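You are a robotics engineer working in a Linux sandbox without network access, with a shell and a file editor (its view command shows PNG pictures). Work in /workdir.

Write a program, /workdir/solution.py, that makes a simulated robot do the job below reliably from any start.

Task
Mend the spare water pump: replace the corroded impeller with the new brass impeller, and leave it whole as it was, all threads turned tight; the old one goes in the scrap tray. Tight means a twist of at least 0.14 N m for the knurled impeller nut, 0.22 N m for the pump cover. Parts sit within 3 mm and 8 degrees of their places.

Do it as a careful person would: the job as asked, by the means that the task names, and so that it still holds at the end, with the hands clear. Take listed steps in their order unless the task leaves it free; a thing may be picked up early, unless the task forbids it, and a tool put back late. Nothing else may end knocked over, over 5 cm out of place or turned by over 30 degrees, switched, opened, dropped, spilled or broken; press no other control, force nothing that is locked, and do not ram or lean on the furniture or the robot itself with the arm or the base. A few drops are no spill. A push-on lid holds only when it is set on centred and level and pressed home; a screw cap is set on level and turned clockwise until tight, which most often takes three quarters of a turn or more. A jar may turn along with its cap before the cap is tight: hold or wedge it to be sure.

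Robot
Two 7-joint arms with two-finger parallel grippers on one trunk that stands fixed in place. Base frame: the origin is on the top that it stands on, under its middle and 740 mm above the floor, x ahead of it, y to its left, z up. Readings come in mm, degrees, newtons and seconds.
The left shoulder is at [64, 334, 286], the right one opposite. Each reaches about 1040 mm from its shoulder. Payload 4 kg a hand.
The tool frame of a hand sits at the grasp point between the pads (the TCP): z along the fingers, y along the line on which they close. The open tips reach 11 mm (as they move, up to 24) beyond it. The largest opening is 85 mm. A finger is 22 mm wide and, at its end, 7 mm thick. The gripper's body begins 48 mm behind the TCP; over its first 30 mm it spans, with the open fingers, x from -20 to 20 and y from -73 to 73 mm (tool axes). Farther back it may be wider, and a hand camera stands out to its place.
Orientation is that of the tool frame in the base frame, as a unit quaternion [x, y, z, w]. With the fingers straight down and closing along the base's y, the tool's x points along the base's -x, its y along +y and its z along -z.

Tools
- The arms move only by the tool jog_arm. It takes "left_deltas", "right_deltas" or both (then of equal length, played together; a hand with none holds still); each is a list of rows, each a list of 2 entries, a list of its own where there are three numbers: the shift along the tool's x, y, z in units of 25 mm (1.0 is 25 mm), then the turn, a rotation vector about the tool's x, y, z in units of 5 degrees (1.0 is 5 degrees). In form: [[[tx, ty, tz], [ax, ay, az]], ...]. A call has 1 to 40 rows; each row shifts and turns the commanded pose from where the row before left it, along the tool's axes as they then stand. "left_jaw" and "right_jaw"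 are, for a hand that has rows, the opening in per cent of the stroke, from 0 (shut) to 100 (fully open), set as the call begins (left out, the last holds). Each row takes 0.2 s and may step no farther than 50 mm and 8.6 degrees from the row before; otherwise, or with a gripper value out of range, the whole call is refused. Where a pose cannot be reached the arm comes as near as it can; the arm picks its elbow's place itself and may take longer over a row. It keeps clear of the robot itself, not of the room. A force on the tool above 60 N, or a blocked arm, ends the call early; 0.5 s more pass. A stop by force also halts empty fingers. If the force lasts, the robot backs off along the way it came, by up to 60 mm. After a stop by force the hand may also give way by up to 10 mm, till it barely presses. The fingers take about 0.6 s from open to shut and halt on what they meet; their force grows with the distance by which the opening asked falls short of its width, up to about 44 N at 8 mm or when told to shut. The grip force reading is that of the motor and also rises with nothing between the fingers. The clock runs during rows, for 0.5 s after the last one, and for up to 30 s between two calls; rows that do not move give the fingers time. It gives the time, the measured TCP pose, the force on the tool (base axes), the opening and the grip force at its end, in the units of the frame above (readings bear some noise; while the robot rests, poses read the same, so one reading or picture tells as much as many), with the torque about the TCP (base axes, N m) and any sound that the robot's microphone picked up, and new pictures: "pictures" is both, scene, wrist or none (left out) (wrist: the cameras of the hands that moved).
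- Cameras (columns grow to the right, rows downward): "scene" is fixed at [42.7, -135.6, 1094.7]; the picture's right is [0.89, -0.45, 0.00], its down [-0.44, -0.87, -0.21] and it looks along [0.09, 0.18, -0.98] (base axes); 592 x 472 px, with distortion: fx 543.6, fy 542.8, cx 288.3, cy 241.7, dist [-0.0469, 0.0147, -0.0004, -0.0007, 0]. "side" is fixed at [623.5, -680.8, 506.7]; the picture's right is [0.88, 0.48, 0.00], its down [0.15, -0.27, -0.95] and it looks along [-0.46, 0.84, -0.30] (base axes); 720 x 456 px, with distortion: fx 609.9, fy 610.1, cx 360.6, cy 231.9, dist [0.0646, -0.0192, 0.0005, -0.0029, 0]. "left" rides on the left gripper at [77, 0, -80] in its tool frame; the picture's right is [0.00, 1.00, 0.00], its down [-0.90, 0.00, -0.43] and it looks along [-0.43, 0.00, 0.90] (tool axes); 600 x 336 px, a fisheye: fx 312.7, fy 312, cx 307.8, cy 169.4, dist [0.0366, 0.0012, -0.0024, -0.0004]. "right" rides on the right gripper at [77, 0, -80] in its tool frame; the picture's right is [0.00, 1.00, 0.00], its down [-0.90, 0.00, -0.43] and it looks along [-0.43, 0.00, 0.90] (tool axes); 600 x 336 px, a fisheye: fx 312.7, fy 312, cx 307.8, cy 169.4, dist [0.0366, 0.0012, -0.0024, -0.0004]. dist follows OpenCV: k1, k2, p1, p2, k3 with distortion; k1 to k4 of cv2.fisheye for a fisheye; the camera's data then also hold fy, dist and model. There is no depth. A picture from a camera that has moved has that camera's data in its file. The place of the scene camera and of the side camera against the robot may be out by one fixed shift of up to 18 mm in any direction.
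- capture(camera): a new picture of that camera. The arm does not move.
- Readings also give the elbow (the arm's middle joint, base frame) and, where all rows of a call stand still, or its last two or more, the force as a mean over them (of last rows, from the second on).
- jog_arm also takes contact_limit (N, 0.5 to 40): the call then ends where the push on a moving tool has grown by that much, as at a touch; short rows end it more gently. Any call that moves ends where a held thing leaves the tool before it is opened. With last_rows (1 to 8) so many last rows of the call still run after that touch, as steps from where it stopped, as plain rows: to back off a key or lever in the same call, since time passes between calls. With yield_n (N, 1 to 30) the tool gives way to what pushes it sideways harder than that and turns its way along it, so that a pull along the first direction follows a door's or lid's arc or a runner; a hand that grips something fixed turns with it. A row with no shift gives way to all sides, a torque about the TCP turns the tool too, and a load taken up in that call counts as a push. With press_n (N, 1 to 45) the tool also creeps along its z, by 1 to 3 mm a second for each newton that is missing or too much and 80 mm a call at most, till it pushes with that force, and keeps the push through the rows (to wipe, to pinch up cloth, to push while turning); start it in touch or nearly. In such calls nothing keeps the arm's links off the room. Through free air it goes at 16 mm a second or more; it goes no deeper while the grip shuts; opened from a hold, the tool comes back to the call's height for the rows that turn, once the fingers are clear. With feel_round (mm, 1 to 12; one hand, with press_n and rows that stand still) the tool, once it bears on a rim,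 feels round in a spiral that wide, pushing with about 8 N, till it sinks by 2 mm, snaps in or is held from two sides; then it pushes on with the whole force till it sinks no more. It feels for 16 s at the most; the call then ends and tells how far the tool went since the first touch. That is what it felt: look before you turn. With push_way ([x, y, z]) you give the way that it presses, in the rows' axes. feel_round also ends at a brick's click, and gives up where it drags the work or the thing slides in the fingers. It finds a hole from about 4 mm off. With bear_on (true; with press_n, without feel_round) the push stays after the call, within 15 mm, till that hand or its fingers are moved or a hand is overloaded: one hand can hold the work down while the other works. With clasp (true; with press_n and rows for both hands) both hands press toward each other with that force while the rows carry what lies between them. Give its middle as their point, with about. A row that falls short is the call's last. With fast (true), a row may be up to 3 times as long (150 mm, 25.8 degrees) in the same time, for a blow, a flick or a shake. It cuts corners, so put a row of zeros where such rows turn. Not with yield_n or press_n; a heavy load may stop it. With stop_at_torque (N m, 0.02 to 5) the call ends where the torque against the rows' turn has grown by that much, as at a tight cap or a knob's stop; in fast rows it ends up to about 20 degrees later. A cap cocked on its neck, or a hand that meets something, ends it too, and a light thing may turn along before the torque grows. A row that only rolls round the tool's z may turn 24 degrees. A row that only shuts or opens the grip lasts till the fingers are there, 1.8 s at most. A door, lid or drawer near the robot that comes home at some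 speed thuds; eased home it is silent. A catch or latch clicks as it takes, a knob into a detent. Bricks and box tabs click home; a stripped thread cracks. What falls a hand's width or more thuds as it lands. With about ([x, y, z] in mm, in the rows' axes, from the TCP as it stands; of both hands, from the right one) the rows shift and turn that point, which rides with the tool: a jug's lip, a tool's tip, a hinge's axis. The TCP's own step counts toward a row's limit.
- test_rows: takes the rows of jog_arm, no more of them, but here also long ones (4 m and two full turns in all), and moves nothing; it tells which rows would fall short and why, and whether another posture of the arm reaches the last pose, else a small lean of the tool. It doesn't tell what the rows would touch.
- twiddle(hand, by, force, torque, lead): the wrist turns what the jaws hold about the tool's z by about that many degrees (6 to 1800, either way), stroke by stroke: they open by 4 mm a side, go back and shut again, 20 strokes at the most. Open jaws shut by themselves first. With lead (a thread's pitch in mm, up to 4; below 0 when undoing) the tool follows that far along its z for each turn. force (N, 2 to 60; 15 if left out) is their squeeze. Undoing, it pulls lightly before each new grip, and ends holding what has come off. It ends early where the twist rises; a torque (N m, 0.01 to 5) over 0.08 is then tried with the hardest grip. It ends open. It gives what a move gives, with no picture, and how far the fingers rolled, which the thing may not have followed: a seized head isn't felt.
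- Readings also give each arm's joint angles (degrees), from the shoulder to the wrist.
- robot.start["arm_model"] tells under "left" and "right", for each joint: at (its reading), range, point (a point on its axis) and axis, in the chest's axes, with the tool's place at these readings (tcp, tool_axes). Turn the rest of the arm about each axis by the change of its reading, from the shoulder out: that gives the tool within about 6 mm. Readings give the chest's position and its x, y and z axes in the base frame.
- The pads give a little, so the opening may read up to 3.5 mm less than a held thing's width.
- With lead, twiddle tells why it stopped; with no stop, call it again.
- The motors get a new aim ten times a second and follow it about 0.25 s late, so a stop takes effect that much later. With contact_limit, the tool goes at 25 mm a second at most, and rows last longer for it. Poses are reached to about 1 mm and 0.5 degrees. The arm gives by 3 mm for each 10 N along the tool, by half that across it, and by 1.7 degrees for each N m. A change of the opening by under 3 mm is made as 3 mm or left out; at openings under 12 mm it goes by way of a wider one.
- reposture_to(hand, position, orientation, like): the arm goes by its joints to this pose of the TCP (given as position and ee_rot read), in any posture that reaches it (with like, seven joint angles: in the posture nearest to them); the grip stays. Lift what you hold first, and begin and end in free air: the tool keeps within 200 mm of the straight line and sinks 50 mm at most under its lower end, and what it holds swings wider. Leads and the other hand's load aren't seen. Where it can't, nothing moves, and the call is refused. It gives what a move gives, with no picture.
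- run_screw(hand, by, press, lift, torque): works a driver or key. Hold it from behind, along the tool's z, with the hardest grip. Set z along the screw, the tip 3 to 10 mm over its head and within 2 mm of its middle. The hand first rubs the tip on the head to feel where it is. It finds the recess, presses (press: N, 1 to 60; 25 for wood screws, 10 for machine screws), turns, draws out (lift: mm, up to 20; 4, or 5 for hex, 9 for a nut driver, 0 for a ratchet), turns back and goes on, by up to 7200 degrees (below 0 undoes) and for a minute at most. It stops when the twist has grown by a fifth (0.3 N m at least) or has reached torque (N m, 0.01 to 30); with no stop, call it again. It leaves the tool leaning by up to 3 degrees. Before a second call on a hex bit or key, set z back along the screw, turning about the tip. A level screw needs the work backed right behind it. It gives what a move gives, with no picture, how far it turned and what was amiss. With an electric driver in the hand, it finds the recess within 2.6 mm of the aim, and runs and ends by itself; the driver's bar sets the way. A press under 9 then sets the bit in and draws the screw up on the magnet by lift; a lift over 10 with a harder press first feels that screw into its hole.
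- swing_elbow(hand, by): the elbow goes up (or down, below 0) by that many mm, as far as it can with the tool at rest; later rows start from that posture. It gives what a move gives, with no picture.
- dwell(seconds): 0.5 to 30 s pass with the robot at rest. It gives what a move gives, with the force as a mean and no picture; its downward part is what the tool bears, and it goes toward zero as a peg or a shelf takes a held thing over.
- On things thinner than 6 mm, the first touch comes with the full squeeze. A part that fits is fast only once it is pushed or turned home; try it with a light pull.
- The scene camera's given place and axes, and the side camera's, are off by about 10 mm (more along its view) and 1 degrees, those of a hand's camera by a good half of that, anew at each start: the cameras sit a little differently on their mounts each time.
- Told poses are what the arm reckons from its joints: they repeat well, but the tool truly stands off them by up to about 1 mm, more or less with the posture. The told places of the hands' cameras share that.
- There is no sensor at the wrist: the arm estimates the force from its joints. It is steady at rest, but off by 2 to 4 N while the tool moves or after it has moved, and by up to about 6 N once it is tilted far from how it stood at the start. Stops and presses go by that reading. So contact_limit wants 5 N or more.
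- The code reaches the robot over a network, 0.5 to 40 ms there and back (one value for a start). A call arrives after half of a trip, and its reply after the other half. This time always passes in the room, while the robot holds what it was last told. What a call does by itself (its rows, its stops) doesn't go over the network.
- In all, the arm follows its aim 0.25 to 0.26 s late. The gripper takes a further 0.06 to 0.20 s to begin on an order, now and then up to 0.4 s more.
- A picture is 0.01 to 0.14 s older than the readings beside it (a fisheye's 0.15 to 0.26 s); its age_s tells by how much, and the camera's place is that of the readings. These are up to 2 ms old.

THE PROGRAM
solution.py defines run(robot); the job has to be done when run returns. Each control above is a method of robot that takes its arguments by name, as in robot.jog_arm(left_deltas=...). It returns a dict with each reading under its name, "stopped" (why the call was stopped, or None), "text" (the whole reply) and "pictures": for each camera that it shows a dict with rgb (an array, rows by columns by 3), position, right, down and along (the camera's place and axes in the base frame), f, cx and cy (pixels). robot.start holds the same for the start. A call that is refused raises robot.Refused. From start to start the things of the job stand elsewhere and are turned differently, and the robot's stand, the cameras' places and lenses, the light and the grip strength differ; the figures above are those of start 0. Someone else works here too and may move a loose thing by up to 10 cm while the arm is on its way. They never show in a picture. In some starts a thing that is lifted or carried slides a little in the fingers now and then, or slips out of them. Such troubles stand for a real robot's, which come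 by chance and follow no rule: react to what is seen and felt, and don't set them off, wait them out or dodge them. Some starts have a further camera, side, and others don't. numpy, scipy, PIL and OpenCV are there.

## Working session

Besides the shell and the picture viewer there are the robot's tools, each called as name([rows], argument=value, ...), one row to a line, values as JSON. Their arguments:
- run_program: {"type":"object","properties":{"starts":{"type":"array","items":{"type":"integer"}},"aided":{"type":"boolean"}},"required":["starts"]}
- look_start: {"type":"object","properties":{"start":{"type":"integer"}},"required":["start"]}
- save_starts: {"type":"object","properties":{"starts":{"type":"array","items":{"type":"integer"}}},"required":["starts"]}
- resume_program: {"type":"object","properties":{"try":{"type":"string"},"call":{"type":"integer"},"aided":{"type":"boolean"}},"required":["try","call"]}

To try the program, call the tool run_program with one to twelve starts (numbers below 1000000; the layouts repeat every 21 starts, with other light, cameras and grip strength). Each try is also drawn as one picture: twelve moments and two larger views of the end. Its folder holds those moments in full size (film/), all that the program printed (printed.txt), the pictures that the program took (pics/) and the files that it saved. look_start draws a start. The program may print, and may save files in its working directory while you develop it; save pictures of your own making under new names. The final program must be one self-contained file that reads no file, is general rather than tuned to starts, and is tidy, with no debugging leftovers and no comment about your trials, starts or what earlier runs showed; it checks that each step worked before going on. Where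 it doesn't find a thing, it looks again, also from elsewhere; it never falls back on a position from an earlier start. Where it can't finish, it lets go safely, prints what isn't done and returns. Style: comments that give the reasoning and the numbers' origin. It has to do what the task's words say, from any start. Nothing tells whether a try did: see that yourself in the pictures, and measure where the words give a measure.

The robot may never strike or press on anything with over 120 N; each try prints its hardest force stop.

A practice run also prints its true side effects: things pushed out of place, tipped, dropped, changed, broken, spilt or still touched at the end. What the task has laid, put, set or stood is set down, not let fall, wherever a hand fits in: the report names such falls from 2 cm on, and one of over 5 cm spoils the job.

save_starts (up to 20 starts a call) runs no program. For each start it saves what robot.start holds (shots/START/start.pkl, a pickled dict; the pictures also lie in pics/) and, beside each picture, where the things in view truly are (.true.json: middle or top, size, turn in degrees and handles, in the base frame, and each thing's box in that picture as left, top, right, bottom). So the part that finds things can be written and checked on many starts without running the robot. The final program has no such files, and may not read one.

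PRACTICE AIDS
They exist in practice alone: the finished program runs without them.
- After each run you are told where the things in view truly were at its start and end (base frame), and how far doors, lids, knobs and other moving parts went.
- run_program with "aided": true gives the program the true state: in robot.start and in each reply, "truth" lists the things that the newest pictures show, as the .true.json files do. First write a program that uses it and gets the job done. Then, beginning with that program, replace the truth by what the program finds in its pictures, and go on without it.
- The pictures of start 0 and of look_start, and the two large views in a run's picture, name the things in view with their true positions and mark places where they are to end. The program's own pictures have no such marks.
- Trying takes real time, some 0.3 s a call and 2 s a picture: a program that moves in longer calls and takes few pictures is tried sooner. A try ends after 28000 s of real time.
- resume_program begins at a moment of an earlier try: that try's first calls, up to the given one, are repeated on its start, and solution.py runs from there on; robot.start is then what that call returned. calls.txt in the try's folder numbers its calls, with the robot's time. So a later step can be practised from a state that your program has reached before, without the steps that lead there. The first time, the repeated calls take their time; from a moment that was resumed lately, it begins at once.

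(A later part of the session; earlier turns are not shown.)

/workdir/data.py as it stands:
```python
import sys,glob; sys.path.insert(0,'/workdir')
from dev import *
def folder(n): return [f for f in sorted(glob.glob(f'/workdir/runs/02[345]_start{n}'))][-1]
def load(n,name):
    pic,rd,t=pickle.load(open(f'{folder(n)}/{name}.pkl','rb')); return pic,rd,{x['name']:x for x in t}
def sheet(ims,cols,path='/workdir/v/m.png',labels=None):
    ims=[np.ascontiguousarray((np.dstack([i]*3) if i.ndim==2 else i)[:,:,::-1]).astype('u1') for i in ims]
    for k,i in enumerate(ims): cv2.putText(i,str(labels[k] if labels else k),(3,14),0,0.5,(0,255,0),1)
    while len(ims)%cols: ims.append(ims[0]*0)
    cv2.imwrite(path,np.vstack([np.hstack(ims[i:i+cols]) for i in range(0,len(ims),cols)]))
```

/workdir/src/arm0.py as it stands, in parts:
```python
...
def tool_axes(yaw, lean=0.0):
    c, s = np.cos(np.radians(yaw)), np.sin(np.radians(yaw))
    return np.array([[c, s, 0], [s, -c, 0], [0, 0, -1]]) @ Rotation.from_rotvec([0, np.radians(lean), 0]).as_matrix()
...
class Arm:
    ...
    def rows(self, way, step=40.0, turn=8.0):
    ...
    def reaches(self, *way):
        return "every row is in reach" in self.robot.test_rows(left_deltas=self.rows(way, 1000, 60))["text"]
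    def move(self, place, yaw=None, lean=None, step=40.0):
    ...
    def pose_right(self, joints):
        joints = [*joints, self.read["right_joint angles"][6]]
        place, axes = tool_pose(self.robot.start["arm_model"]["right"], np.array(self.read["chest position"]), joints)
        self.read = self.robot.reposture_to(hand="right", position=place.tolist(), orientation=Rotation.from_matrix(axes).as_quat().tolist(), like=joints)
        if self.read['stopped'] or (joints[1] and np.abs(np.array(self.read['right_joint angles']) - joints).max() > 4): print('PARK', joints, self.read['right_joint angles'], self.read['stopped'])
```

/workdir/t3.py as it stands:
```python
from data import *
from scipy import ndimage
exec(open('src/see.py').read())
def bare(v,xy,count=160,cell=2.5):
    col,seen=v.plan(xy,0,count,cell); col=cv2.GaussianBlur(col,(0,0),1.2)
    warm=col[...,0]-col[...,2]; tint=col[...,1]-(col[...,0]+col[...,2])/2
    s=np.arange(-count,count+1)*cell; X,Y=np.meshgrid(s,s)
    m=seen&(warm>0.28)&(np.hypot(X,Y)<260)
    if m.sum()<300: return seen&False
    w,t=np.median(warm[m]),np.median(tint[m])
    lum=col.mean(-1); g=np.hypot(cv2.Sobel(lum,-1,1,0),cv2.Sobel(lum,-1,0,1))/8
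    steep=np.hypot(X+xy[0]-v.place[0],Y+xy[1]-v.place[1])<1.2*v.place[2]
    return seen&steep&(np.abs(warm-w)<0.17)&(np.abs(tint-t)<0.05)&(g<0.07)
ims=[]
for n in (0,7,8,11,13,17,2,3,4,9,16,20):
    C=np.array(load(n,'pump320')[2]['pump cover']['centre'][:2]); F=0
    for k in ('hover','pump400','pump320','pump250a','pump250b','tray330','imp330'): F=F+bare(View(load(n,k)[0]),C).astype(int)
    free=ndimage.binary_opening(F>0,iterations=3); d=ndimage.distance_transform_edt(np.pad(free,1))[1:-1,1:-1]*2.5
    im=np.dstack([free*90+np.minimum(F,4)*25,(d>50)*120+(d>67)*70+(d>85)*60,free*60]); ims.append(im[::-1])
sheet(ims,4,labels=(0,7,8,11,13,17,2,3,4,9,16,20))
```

View /workdir/v/m.png

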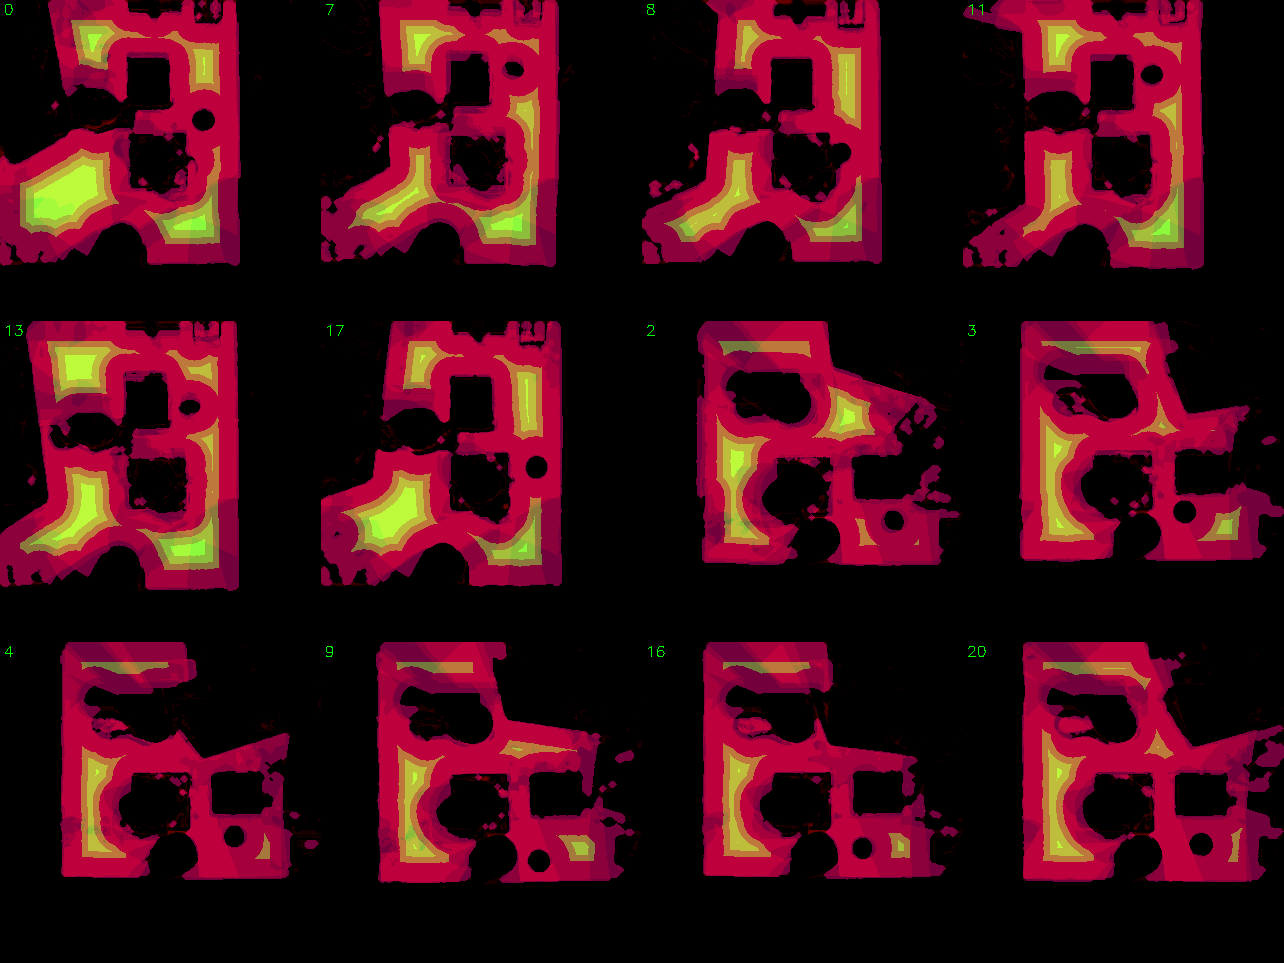

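```bash
cd /workdir
cat > src/reach.py <<'EOF'
def run(robot):
    a = Arm(robot); T = {t['name']: t for t in robot.start['truth']}
    j1 = a.read['right_joint angles'][0]
    a.pose_right([j1, 0, j1 - 8, 88, 0, 92]); a.pose_right([-20, 0, -20, 88, 0, 92])
    a.move([250, -50, 400], -90); a.pose_right([-73, 20, -108, 80, 0, 45])
    C = np.array([*T['pump cover']['centre'][:2], 0]); B = C[0] < 100
    a.move(C + [0, 0, 400], 30 if B else -60); a.move(C + [0, 0, 250])
    yaws = list(range(-225, 91, 45))
    if T['new brass impeller']['centre'][1] < -340 or not B:
      xs = range(-200, 401, 50) if B else range(-150, 351, 50)
      print('     ' + ''.join(f'{x:5d}' for x in xs))
      for y in range(200, -351, -50):
        line = ''
        for x in xs:
            P = np.array([x, y, 0.])
            if np.linalg.norm(P - C) < 110 or (B and y > 0 and x > 150): line += '    .'; continue
            m = sum(1 << i for i, w in enumerate(yaws) if a.reaches((P + [0, 0, 250], w, 0), (P + [0, 0, 25], w, 0)))
            line += f'   {m:02x}' if m else '    -'
        print(f'{y:5d}' + line)
    if B:
        K = np.array([*T['new brass impeller']['centre'][:2], 0.])
        for lean in (0, -8, -14, -20, -28):
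            out = []
            for w in range(-90, 91, 15):
                back = -tool_axes(w, lean)[:, 2]; G = K + [0, 0, 38]
                side = np.array([np.cos(np.radians(w)), np.sin(np.radians(w)), 0])
                if a.reaches((G + side * 70 + [0, 0, 210], w, lean), (G + side * 70 + [0, 0, 50], w, lean), (G + [0, 0, 50], w, lean), (G, w, lean)): out.append(str(w) + ('' if a.reaches((G + [0, 0, 210], w, lean), (G, w, lean)) else 's'))
            print(lean, ' '.join(out))
        print(tool_axes(0, -20)[:, 2])
EOF
cat src/arm0.py src/reach.py > solution.py
```

```text
(no output)
```

run_program(starts=[8,9,18,3], aided=true)

```text
start 8: the program ran to its end; ended at 38 s after 934 calls; force stops 0; side effects: none; picture: runs/026_start8/film.png
truly, at the start (base frame, mm): new brass impeller middle [249.0, -111.0, 12.0], turned 66.0 degrees; pump cover middle [150.0, -130.0, 169.0], turned 90.0 degrees; scrap tray top [130.0, 60.0, 4.0], turned 0.0 degrees; fridge right door middle [263.0, -811.0, 537.0], turned to 0.0 degrees (shut 0.0, open 110.0)
truly, at the end (base frame, mm): new brass impeller middle [249.0, -111.0, 12.0], turned 66.0 degrees; pump cover middle [150.0, -130.0, 169.0], turned 90.0 degrees; scrap tray top [130.0, 60.0, 4.0], turned 0.0 degrees; scrap tray middle [130.0, 60.0, 11.0], turned 90.0 degrees; leaflet middle [-173.0, 37.0, 133.0], turned 86.0 degrees; yoke middle [145.0, 236.0, 19.0], turned 90.0 degrees
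truly, parts that move: fridge right door turns from 0 (shut) to 110 (open) degrees: 0 at the start, 0 to 0 on the way, 0 at the end
      -150 -100  -50    0   50  100  150  200  250  300  350
  200    -    -    -    -    -    -    -    -   7f   ff   ff
  150    -    -    -    -    -    -    -   3f   ff   ff   ff
  100    -    -    -   d0   ff   ff   ff   ff   ff   ff   ff
   50    -    -    -    -   40   ff   ff   ff   ff   ff   ff
    0    -    -    -    -    -   75   ff   ff   ff   ff   ff
  -50    -    -    -    -    -    .    .    .   ff   ff   ff
 -100   1f   3f   7f   5d    .    .    .    .    .   ff   ff
 -150   1f   7f   7f   ff    .    .    .    .    .   ff   ff
 -200   7f   7f   7f   e7   e7    .    .    .   ff   ff   ff
 -250   7f   7f   01    -    -    -   e0   fb   ff   ff   ff
 -300   64    -    -    -    -    -    -   f1   ff   ff    -
 -350    -    -    -    -    -    -    -    -    -    -    -

start 9: the program ran to its end; ended at 39 s after 1031 calls; force stops 0; side effects: none; picture: runs/026_start9/film.png
truly, at the start (base frame, mm): new brass impeller middle [165.0, -346.0, 12.0], turned 19.0 degrees; pump cover middle [20.0, -200.0, 169.0], turned 0.0 degrees; scrap tray top [210.0, -180.0, 4.0], turned -90.0 degrees; leaflet middle [314.0, 72.0, 133.0], turned -9.0 degrees; feed auger middle [465.0, -324.0, 24.0], turned 0.0 degrees; yoke middle [386.0, -195.0, 19.0], turned 0.0 degrees
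truly, at the end (base frame, mm): new brass impeller middle [165.0, -346.0, 12.0], turned 19.0 degrees; pump cover middle [20.0, -200.0, 169.0], turned 0.0 degrees; scrap tray top [210.0, -180.0, 4.0], turned -90.0 degrees; scrap tray middle [210.0, -180.0, 11.0], turned 0.0 degrees; leaflet middle [314.0, 72.0, 133.0], turned -9.0 degrees; yoke middle [386.0, -195.0, 19.0], turned 0.0 degrees
      -200 -150 -100  -50    0   50  100  150  200  250  300  350  400
  200    -    -    -    -    -    -    -    -    .    .    .    .    .
  150    -    -    -    -    -    -    -    -    .    .    .    .    .
  100    -    -    -    -    -   38   7f   ff    .    .    .    .    .
   50    -    -    -    -    -   40   ff   ff    .    .    .    .    .
    0    -    -    -    -    -    -   75   ff   ff   ff   ff   ff   ff
  -50    -    -    -    -    -    -   ff   ff   ff   ff   ff   ff   ff
 -100   3f   3f   3f   3e    .    .   ff   ff   ff   ff   ff   ff   ff
 -150   3f   3f   7f    .    .    .    .   ff   ff   ff   ff   ff   ff
 -200   3f   7f   7f    .    .    .    .   fb   e7   fb   f5   f6   f2
 -250   3f   7f   7f    .    .    .    .   80   80   80   c0   c0   c0
 -300    -   78    -    -    .    .    -    -    -    -    -    -    -
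 -350    -    -    -    -    -    -    -    -    -    -    -    -    -
0 
-8 
-14 
-20 
-28 
[-0.34202014  0.         -0.93969262]

start 18: the program ran to its end; ended at 18 s after 71 calls; force stops 0; side effects: none; picture: runs/026_start18/film.png
truly, at the start (base frame, mm): new brass impeller middle [157.0, -326.0, 12.0], turned -17.0 degrees; pump cover middle [20.0, -200.0, 169.0], turned 0.0 degrees; scrap tray top [210.0, -180.0, 4.0], turned -90.0 degrees; leaflet middle [332.0, 48.0, 133.0], turned -16.0 degrees
truly, at the end (base frame, mm): new brass impeller middle [157.0, -326.0, 12.0], turned -17.0 degrees; pump cover middle [20.0, -200.0, 169.0], turned 0.0 degrees; scrap tray top [210.0, -180.0, 4.0], turned -90.0 degrees; scrap tray middle [210.0, -180.0, 11.0], turned 0.0 degrees; leaflet middle [332.0, 48.0, 133.0], turned -16.0 degrees; yoke middle [386.0, -195.0, 19.0], turned 0.0 degrees
PARK [-73, 20, -108, 80, 0, 45, -160.3] [-74.7, 18.3, -106.8, 79.8, -4.6, 45.4, -157.0] None
0 
-8 
-14 
-20 
-28 
[-0.34202014  0.         -0.93969262]

start 3: the program ran to its end; ended at 21 s after 90 calls; force stops 0; side effects: none; picture: runs/026_start3/film.png
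truly, at the start (base frame, mm): new brass impeller middle [168.0, -278.0, 12.0], turned 5.0 degrees; pump cover middle [20.0, -200.0, 169.0], turned 0.0 degrees; scrap tray top [210.0, -180.0, 4.0], turned -90.0 degrees; leaflet middle [370.0, 91.0, 133.0], turned 9.0 degrees; yoke middle [386.0, -195.0, 19.0], turned 0.0 degrees; feed auger middle [465.0, -324.0, 24.0], turned 0.0 degrees; small enamel cup middle [490.0, -230.0, 17.0], turned 0.0 degrees; scrap tray middle [210.0, -180.0, 11.0], turned 0.0 degrees; grinding ring middle [608.0, -327.0, 37.0], turned 0.0 degrees; grinding plate middle [668.0, -327.0, 37.0], turned 0.0 degrees
truly, at the end (base frame, mm): new brass impeller middle [168.0, -278.0, 12.0], turned 5.0 degrees; pump cover middle [20.0, -200.0, 169.0], turned 0.0 degrees; scrap tray top [210.0, -180.0, 4.0], turned -90.0 degrees; scrap tray middle [210.0, -180.0, 11.0], turned 0.0 degrees; yoke middle [386.0, -195.0, 19.0], turned 0.0 degrees
0 45s 60s 75s
-8 45s 60s 75s 90s
-14 45s 60s 75s 90s
-20 45s 60s 75s 90s
-28 45s 60s 75s 90
[-0.34202014  0.         -0.93969262]
```

```bash
cd /workdir
cat > src/reach.py <<'EOF'
def run(robot):
    a = Arm(robot); T = {t['name']: t for t in robot.start['truth']}
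    j1 = a.read['right_joint angles'][0]
    a.pose_right([j1, 0, j1 - 8, 88, 0, 92]); a.pose_right([-20, 0, -20, 88, 0, 92])
    a.move([250, -50, 400], -90); a.pose_right([-73, 20, -108, 80, 0, 45])
    C = np.array([20, -200, 0.])
    a.move(C + [0, 0, 400], 30); a.move(C + [0, 0, 240])
    for K in ([165, -346], [157, -326], [168, -278], [174, -321], [140, -370], [300, -330]):
        print(K); K = np.array([*K, 0.])
        for lean in (0, -10, -20, -30):
            out = []
            for w in range(-60, 106, 15):
                G = K + [0, 0, 38]; V = np.array([240, -170, 0.])
                way = [(V + [0, 0, 240], w, lean), (V + [0, 0, 100], w, lean)]
                if a.reaches(*way, (G + [0, 0, 62], w, lean), (G, w, lean)): out.append(str(w))
                elif a.reaches(*way, (G + [60, 0, 62], w, lean), (G + [60, 0, 30], w, lean), (G + [0, 0, 30], w, lean), (G, w, lean)): out.append(str(w) + 's')
            print('  ', lean, ' '.join(out))
    print(robot.test_rows(left_deltas=a.rows(way + [(np.array([157, -326, 100.]), 0, 0)], 1000, 60))['text'][:500])
EOF
cat src/arm0.py src/reach.py > solution.py
```

```text
(no output)
```

run_program(starts=[18], aided=true)

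```text
start 18: the program ran to its end; ended at 29 s after 459 calls; force stops 0; side effects: none; picture: runs/027_start18/film.png
truly, at the start (base frame, mm): new brass impeller middle [157.0, -326.0, 12.0], turned -17.0 degrees; pump cover middle [20.0, -200.0, 169.0], turned 0.0 degrees; scrap tray top [210.0, -180.0, 4.0], turned -90.0 degrees; leaflet middle [332.0, 48.0, 133.0], turned -16.0 degrees
truly, at the end (base frame, mm): new brass impeller middle [157.0, -326.0, 12.0], turned -17.0 degrees; pump cover middle [20.0, -200.0, 169.0], turned 0.0 degrees; scrap tray top [210.0, -180.0, 4.0], turned -90.0 degrees; scrap tray middle [210.0, -180.0, 11.0], turned 0.0 degrees; leaflet middle [332.0, 48.0, 133.0], turned -16.0 degrees; yoke middle [386.0, -195.0, 19.0], turned 0.0 degrees
PARK [-73, 20, -108, 80, 0, 45, -160.3] [-74.7, 18.3, -106.8, 79.8, -4.6, 45.4, -157.0] None
[165, -346]
   0 
   -10 -45 -30 -15 0 15 30 45
   -20 0 15 30 45
   -30 0 15 30 45
[157, -326]
   0 
   -10 0 45
   -20 -15 0 15 30 45
   -30 0 15 30 45
[168, -278]
   0 -30 -15 0 15 30 45 60 75
   -10 -30 -15 0 15 30 45 60 75 90
   -20 -30 -15 0 15 30 45 60 75 90
   -30 -30 -15 0 15 30 45 60 75 90
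[174, -321]
   0 -45 -30 -15 0 15 30 45 60
   -10 -45 -30 -15 0 15 30 45 60
   -20 -15 0 15 30 45 60
   -30 0 15 30 45 60 75
[140, -370]
   0 
   -10 
   -20 0
   -30 
[300, -330]
   0 -60 -45 -30 -15 0 15 30 45 60 75 90 105
   -10 0 15 30 45 60 75 90 105
   -20 15 30 45 60 75 90 105
   -30 15 30 45 60 75 90 105
left hand would fall short: row 5 (row 5: the arm would meet the robot's body; short by 18.0 mm and 11.0 degrees; no clear posture reaches the last pose from here; it does with the tool turned by [-11.0, 11.0, 0.0] degrees about the base axes)
```

```bash
cd /workdir && ls && ls src runs | head -150
```

```text
__pycache__
data.py
dev.py
mont.py
pics
runs
shots
solution.py
src
start0
t1.py
t2.py
t3.py
v
runs:
002_start0
003_start0
004_start0
005_start0
006_start0
007_start18
008_start18
009_start0
010_start0
011_start0
012_start0
013_start0
014_start0
015_start0
016_start0
017_start0
018_start0
019_start0
021_start0
022_start0
023_start20
023_start7
023_start8
023_start9
024_start0
024_start1
024_start10
024_start11
024_start2
024_start3
024_start4
024_start5
024_start6
025_start12
025_start13
025_start14
025_start15
025_start16
025_start17
025_start18
025_start19
026_start18
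026_start3
026_start8
026_start9
027_start18

src:
arm0.py
look.py
reach.py
see.py
```

```bash
cd /workdir && cat src/arm0.py && cat src/see.py
```

```text
import numpy as np, cv2, pickle
from scipy.spatial.transform import Rotation
STILL = [[0, 0, 0], [0, 0, 0]]
class Trouble(Exception): pass
class Slip(Trouble): pass
def tool_axes(yaw, lean=0.0):
    c, s = np.cos(np.radians(yaw)), np.sin(np.radians(yaw))
    return np.array([[c, s, 0], [s, -c, 0], [0, 0, -1]]) @ Rotation.from_rotvec([0, np.radians(lean), 0]).as_matrix()
def wrap(angle, period=360.0):
    return (angle + period / 2) % period - period / 2
def tool_pose(model, chest, joints):
    turn, shift = np.eye(3), np.zeros(3)
    for at, point, axis, joint in zip(model["at"], model["point"], model["axis"], joints):
        one = Rotation.from_rotvec(np.radians(joint - at) * np.array(axis) / np.linalg.norm(axis)).as_matrix()
        shift = shift + turn @ (point - one @ point)
        turn = turn @ one
    return chest + turn @ model["tcp"] + shift, turn @ np.transpose(model["tool_axes"])
class Arm:
    def __init__(self, robot):
        self.robot, self.read = robot, robot.start
        self.shoulder = np.array(robot.start["arm_model"]["left"]["point"][0][:2])
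        self.lean = 0.0
        self.yaw = self.straight_yaw(self.place) - self.read["left_joint angles"][6]
        self.take_measured()
    @property
    def place(self): return np.array(self.read["left_position"], float)
    @property
    def axes(self): return Rotation.from_quat(self.read["left_ee_rot"]).as_matrix()
    def straight_yaw(self, place):
        away = np.asarray(place[:2]) - self.shoulder
        return np.degrees(np.arctan2(away[1], away[0]))
    def take_measured(self):
        self.aim, self.aim_axes = self.place, self.axes
        self.yaw += wrap(np.degrees(np.arctan2(self.aim_axes[0, 1], -self.aim_axes[1, 1])) - self.yaw)
    def rows(self, way, step=40.0, turn=8.0):
        place, axes, yaw, lean, rows = self.aim, self.aim_axes, self.yaw, self.lean, []
        for goal, to_yaw, to_lean in way:
            shift = np.asarray(goal, float) - place
            askew = Rotation.from_matrix(tool_axes(yaw, lean).T @ axes).as_rotvec()
            angle = np.hypot(to_yaw - yaw, to_lean - lean) + np.degrees(np.linalg.norm(askew))
            count = int(np.ceil(max(np.linalg.norm(shift) / step, angle / turn, 1)))
            for part in np.arange(1, count + 1) / count:
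                then = tool_axes(yaw + (to_yaw - yaw) * part, lean + (to_lean - lean) * part)
                then = then @ Rotation.from_rotvec(askew * (1 - part)).as_matrix()
                rows.append([np.round(axes.T @ shift / count / 25, 6).tolist(),
                             np.round(np.degrees(Rotation.from_matrix(axes.T @ then).as_rotvec()) / 5, 6).tolist()])
                axes = then
            place, yaw, lean = place + shift, to_yaw, to_lean
        return rows
    def reaches(self, *way):
        return "every row is in reach" in self.robot.test_rows(left_deltas=self.rows(way, 1000, 60))["text"]
    def move(self, place, yaw=None, lean=None, step=40.0):
        yaw = self.yaw if yaw is None else yaw; lean = self.lean if lean is None else lean
        rows = self.rows([(place, yaw, lean)], step) + [STILL]
        self.aim, self.aim_axes, self.yaw, self.lean = np.array(place, float), tool_axes(yaw, lean), yaw, lean
        for first in range(0, len(rows), 40):
            self.read = self.robot.jog_arm(left_deltas=rows[first:first + 40])
            if self.read['stopped']: print('STOP', self.read['stopped'], self.place); self.take_measured(); return False
        if np.linalg.norm(self.place - self.aim) > 3: print('SHORT', self.aim, self.place, yaw); self.take_measured(); return False
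        return True
    def pose_right(self, joints):
        joints = [*joints, self.read["right_joint angles"][6]]
        place, axes = tool_pose(self.robot.start["arm_model"]["right"], np.array(self.read["chest position"]), joints)
        self.read = self.robot.reposture_to(hand="right", position=place.tolist(), orientation=Rotation.from_matrix(axes).as_quat().tolist(), like=joints)
        if self.read['stopped'] or (joints[1] and np.abs(np.array(self.read['right_joint angles']) - joints).max() > 4): print('PARK', joints, self.read['right_joint angles'], self.read['stopped'])
class View:
    """One picture, with the geometry of the camera that took it."""

    def __init__(self, picture, shift=0.0):
        self.rgb = picture["rgb"]
        self.place = np.array(picture["position"], float) + shift
        self.axes = np.column_stack([picture["right"], picture["down"], picture["along"]])
        self.focal = np.array([picture["f"], picture.get("fy", picture["f"])])
        self.middle = np.array([picture["cx"], picture["cy"]])
        self.dist = np.array(picture.get("dist", [0] * 5), float)
        self.fisheye = picture.get("model") == "fisheye"

    def pixels(self, points):
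        """Where points of the base frame show in the picture; far outside it if behind the lens."""
        x, y, z = np.moveaxis((points - self.place) @ self.axes, -1, 0)
        k, side = self.dist, np.hypot(x, y) + 1e-9
        angle = np.arctan2(side, z)
        if self.fisheye:
            scale = angle * np.polyval([*k[3::-1], 1], angle ** 2) / side
            u, v = x * scale, y * scale
        else:
            x, y = x / np.maximum(z, 1), y / np.maximum(z, 1)
            r2 = x * x + y * y
            scale = np.polyval([k[4], k[1], k[0], 1], r2)
            u = x * scale + 2 * k[2] * x * y + k[3] * (r2 + 2 * x * x)
            v = y * scale + 2 * k[3] * x * y + k[2] * (r2 + 2 * y * y)
        ahead = angle < (1.3 if self.fisheye else 0.8)  # the lens formulas fold back beyond this
        return np.where(ahead[..., None], np.stack([u, v], -1) * self.focal + self.middle, -99)

    def pixel_size(self, xy, z):
        return np.linalg.norm(self.place - [*xy, z]) / self.focal[0]

    def plan(self, xy, z, count, cell):
        """The level plane at height z, seen from above: rows along y, columns along x,
        `count` cells to each side of xy. Gives the log of the colours, and what is in view."""
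        steps = np.arange(-count, count + 1) * cell
        x, y = np.meshgrid(xy[0] + steps, xy[1] + steps)
        uv = self.pixels(np.stack([x, y, np.full_like(x, z)], -1)).astype("f4")
        rgb = cv2.remap(self.rgb, uv[..., 0], uv[..., 1], cv2.INTER_LINEAR, borderMode=cv2.BORDER_REPLICATE)
        seen = ((uv >= 0) & (uv <= np.array(self.rgb.shape[1::-1]) - 1)).all(-1)
        return np.log(rgb.astype("f4") + 12), seen  # the 12 keeps the grain of black parts small

    def edges(self, xy, z, count, cell):
        """Edges in that plane as complex numbers: twice the edge's direction as the phase, and a
        size that is near 1 for any clear edge, so glare and dim light count alike."""
        colour, seen = self.plan(xy, z, count, cell)
        colour = cv2.GaussianBlur(colour, (0, 0), 0.8)
        slope = (cv2.Sobel(colour, -1, 1, 0) + 1j * cv2.Sobel(colour, -1, 0, 1)) / 8
        faint = 0.03  # a change of 3 % from cell to cell is still wood grain or noise
        size = (np.abs(slope) ** 2).sum(-1) + 3 * faint ** 2
        return (slope ** 2).sum(-1) / size * ndimage.binary_erosion(seen, iterations=2)

    def colour(self, xy, z, inner, outer):
        """The median log colour of a ring round xy."""
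        turn = np.linspace(0, 2 * np.pi, 36, endpoint=False)
        ring = np.outer(np.linspace(inner, outer, 5), np.exp(1j * turn)).ravel()
        uv = self.pixels(np.column_stack([xy[0] + ring.real, xy[1] + ring.imag, np.full(ring.size, z)]))
        u, v = np.clip(np.round(uv), 0, np.array(self.rgb.shape[1::-1]) - 1).astype(int).T
        return np.log(np.median(self.rgb[v, u], axis=0) + 12)


def circle(radius):
    """An outline: its points and their normals, as complex numbers."""
    normals = np.exp(2j * np.pi * np.arange(96) / 96)
    return radius * normals, normals


def oblong(length, width, yaw):
    along = np.linspace(-0.42, 0.42, 24)  # short of the corners, which are rounded
    points = np.concatenate([length / 2 + 1j * width * along, length * along + 0.5j * width])
    normals = np.repeat([1, 1j], along.size)
    turn = np.exp(1j * np.radians(yaw))
    return np.append(points, -points) * turn, np.append(normals, normals) * turn


def agreement(edges, outline, cell):
    """For each cell, how well the edges follow the outline laid round it, from -1 to 1."""
    points, normals = outline
    half = int(np.abs(points).max() / cell) + 2
    stencil = np.zeros((2 * half + 1, 2 * half + 1), complex)
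    column, row = half + points.real / cell, half + points.imag / cell
    for r in (np.floor(row), np.floor(row) + 1):
        for c in (np.floor(column), np.floor(column) + 1):
            share = (1 - np.abs(row - r)) * (1 - np.abs(column - c)) / points.size
            np.add.at(stencil, (r.astype(int), c.astype(int)), share * normals ** 2)
    return sum(cv2.filter2D(pick(edges).astype("f4"), -1, pick(stencil).astype("f4"), borderType=cv2.BORDER_CONSTANT)
               for pick in (np.real, np.imag))


def peaks(fit, xy, count, cell, reach, most):
    """The best hilltops of a map within `reach` of its middle, as (fit, place), between cells."""
    steps = np.arange(-count, count + 1) * cell
    tops = (fit == ndimage.maximum_filter(fit, 7)) & (np.hypot(*np.meshgrid(steps, steps)) <= reach) & (fit > 0)
    found = []
    for row, column in sorted(np.argwhere(tops), key=lambda at: -fit[tuple(at)])[:most]:
        fine = [(c - a) / (2 * (2 * b - a - c) + 1e-9)
                for a, b, c in (fit[row, column - 1:column + 2], fit[row - 1:row + 2, column])]
        found.append((float(fit[row, column]), xy + steps[[column, row]] + cell * np.array(fine)))
    return found


def match(view, circles, xy, foot, reach, most=6):
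    """Places near xy where a round part shows. `circles` are its edges: (radius, height over its foot)."""
    cell = view.pixel_size(xy, foot + max(height for _, height in circles))
    count = int((reach + max(radius for radius, _ in circles)) / cell) + 4
    fit = np.mean([agreement(view.edges(xy, foot + height, count, cell), circle(radius), cell)
                   for radius, height in circles], axis=0)
    return peaks(fit, np.asarray(xy, float), count, cell, reach, most)


def match_tray(view, xy, reach, most=3):
    cell = max(view.pixel_size(xy, 22), 1.5)
    count = int((reach + 80) / cell) + 4
    edges = view.edges(xy, 22, count, cell)
    fit = np.max([agreement(edges, oblong(118, 98, yaw), cell) for yaw in range(0, 180, 4)], axis=0)
    return peaks(fit, np.asarray(xy, float), count, cell, reach, most)


def square_yaw(view, xy, z, side):
    """How a square of this side round xy is turned (it repeats every 90 degrees), and how clearly."""
    cell = view.pixel_size(xy, z) / 1.5
    count = int(side / cell) + 4
    edges = view.edges(xy, z, count, cell)
    steps = np.arange(-count, count + 1) * cell
    near = np.hypot(*np.meshgrid(steps, steps)) < 0.72 * side
    total = (edges[near] ** 2 * np.abs(edges[near])).sum()
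    return np.degrees(np.angle(total)) / 4, np.abs(total) / (np.abs(edges[near]) ** 3).sum()
```

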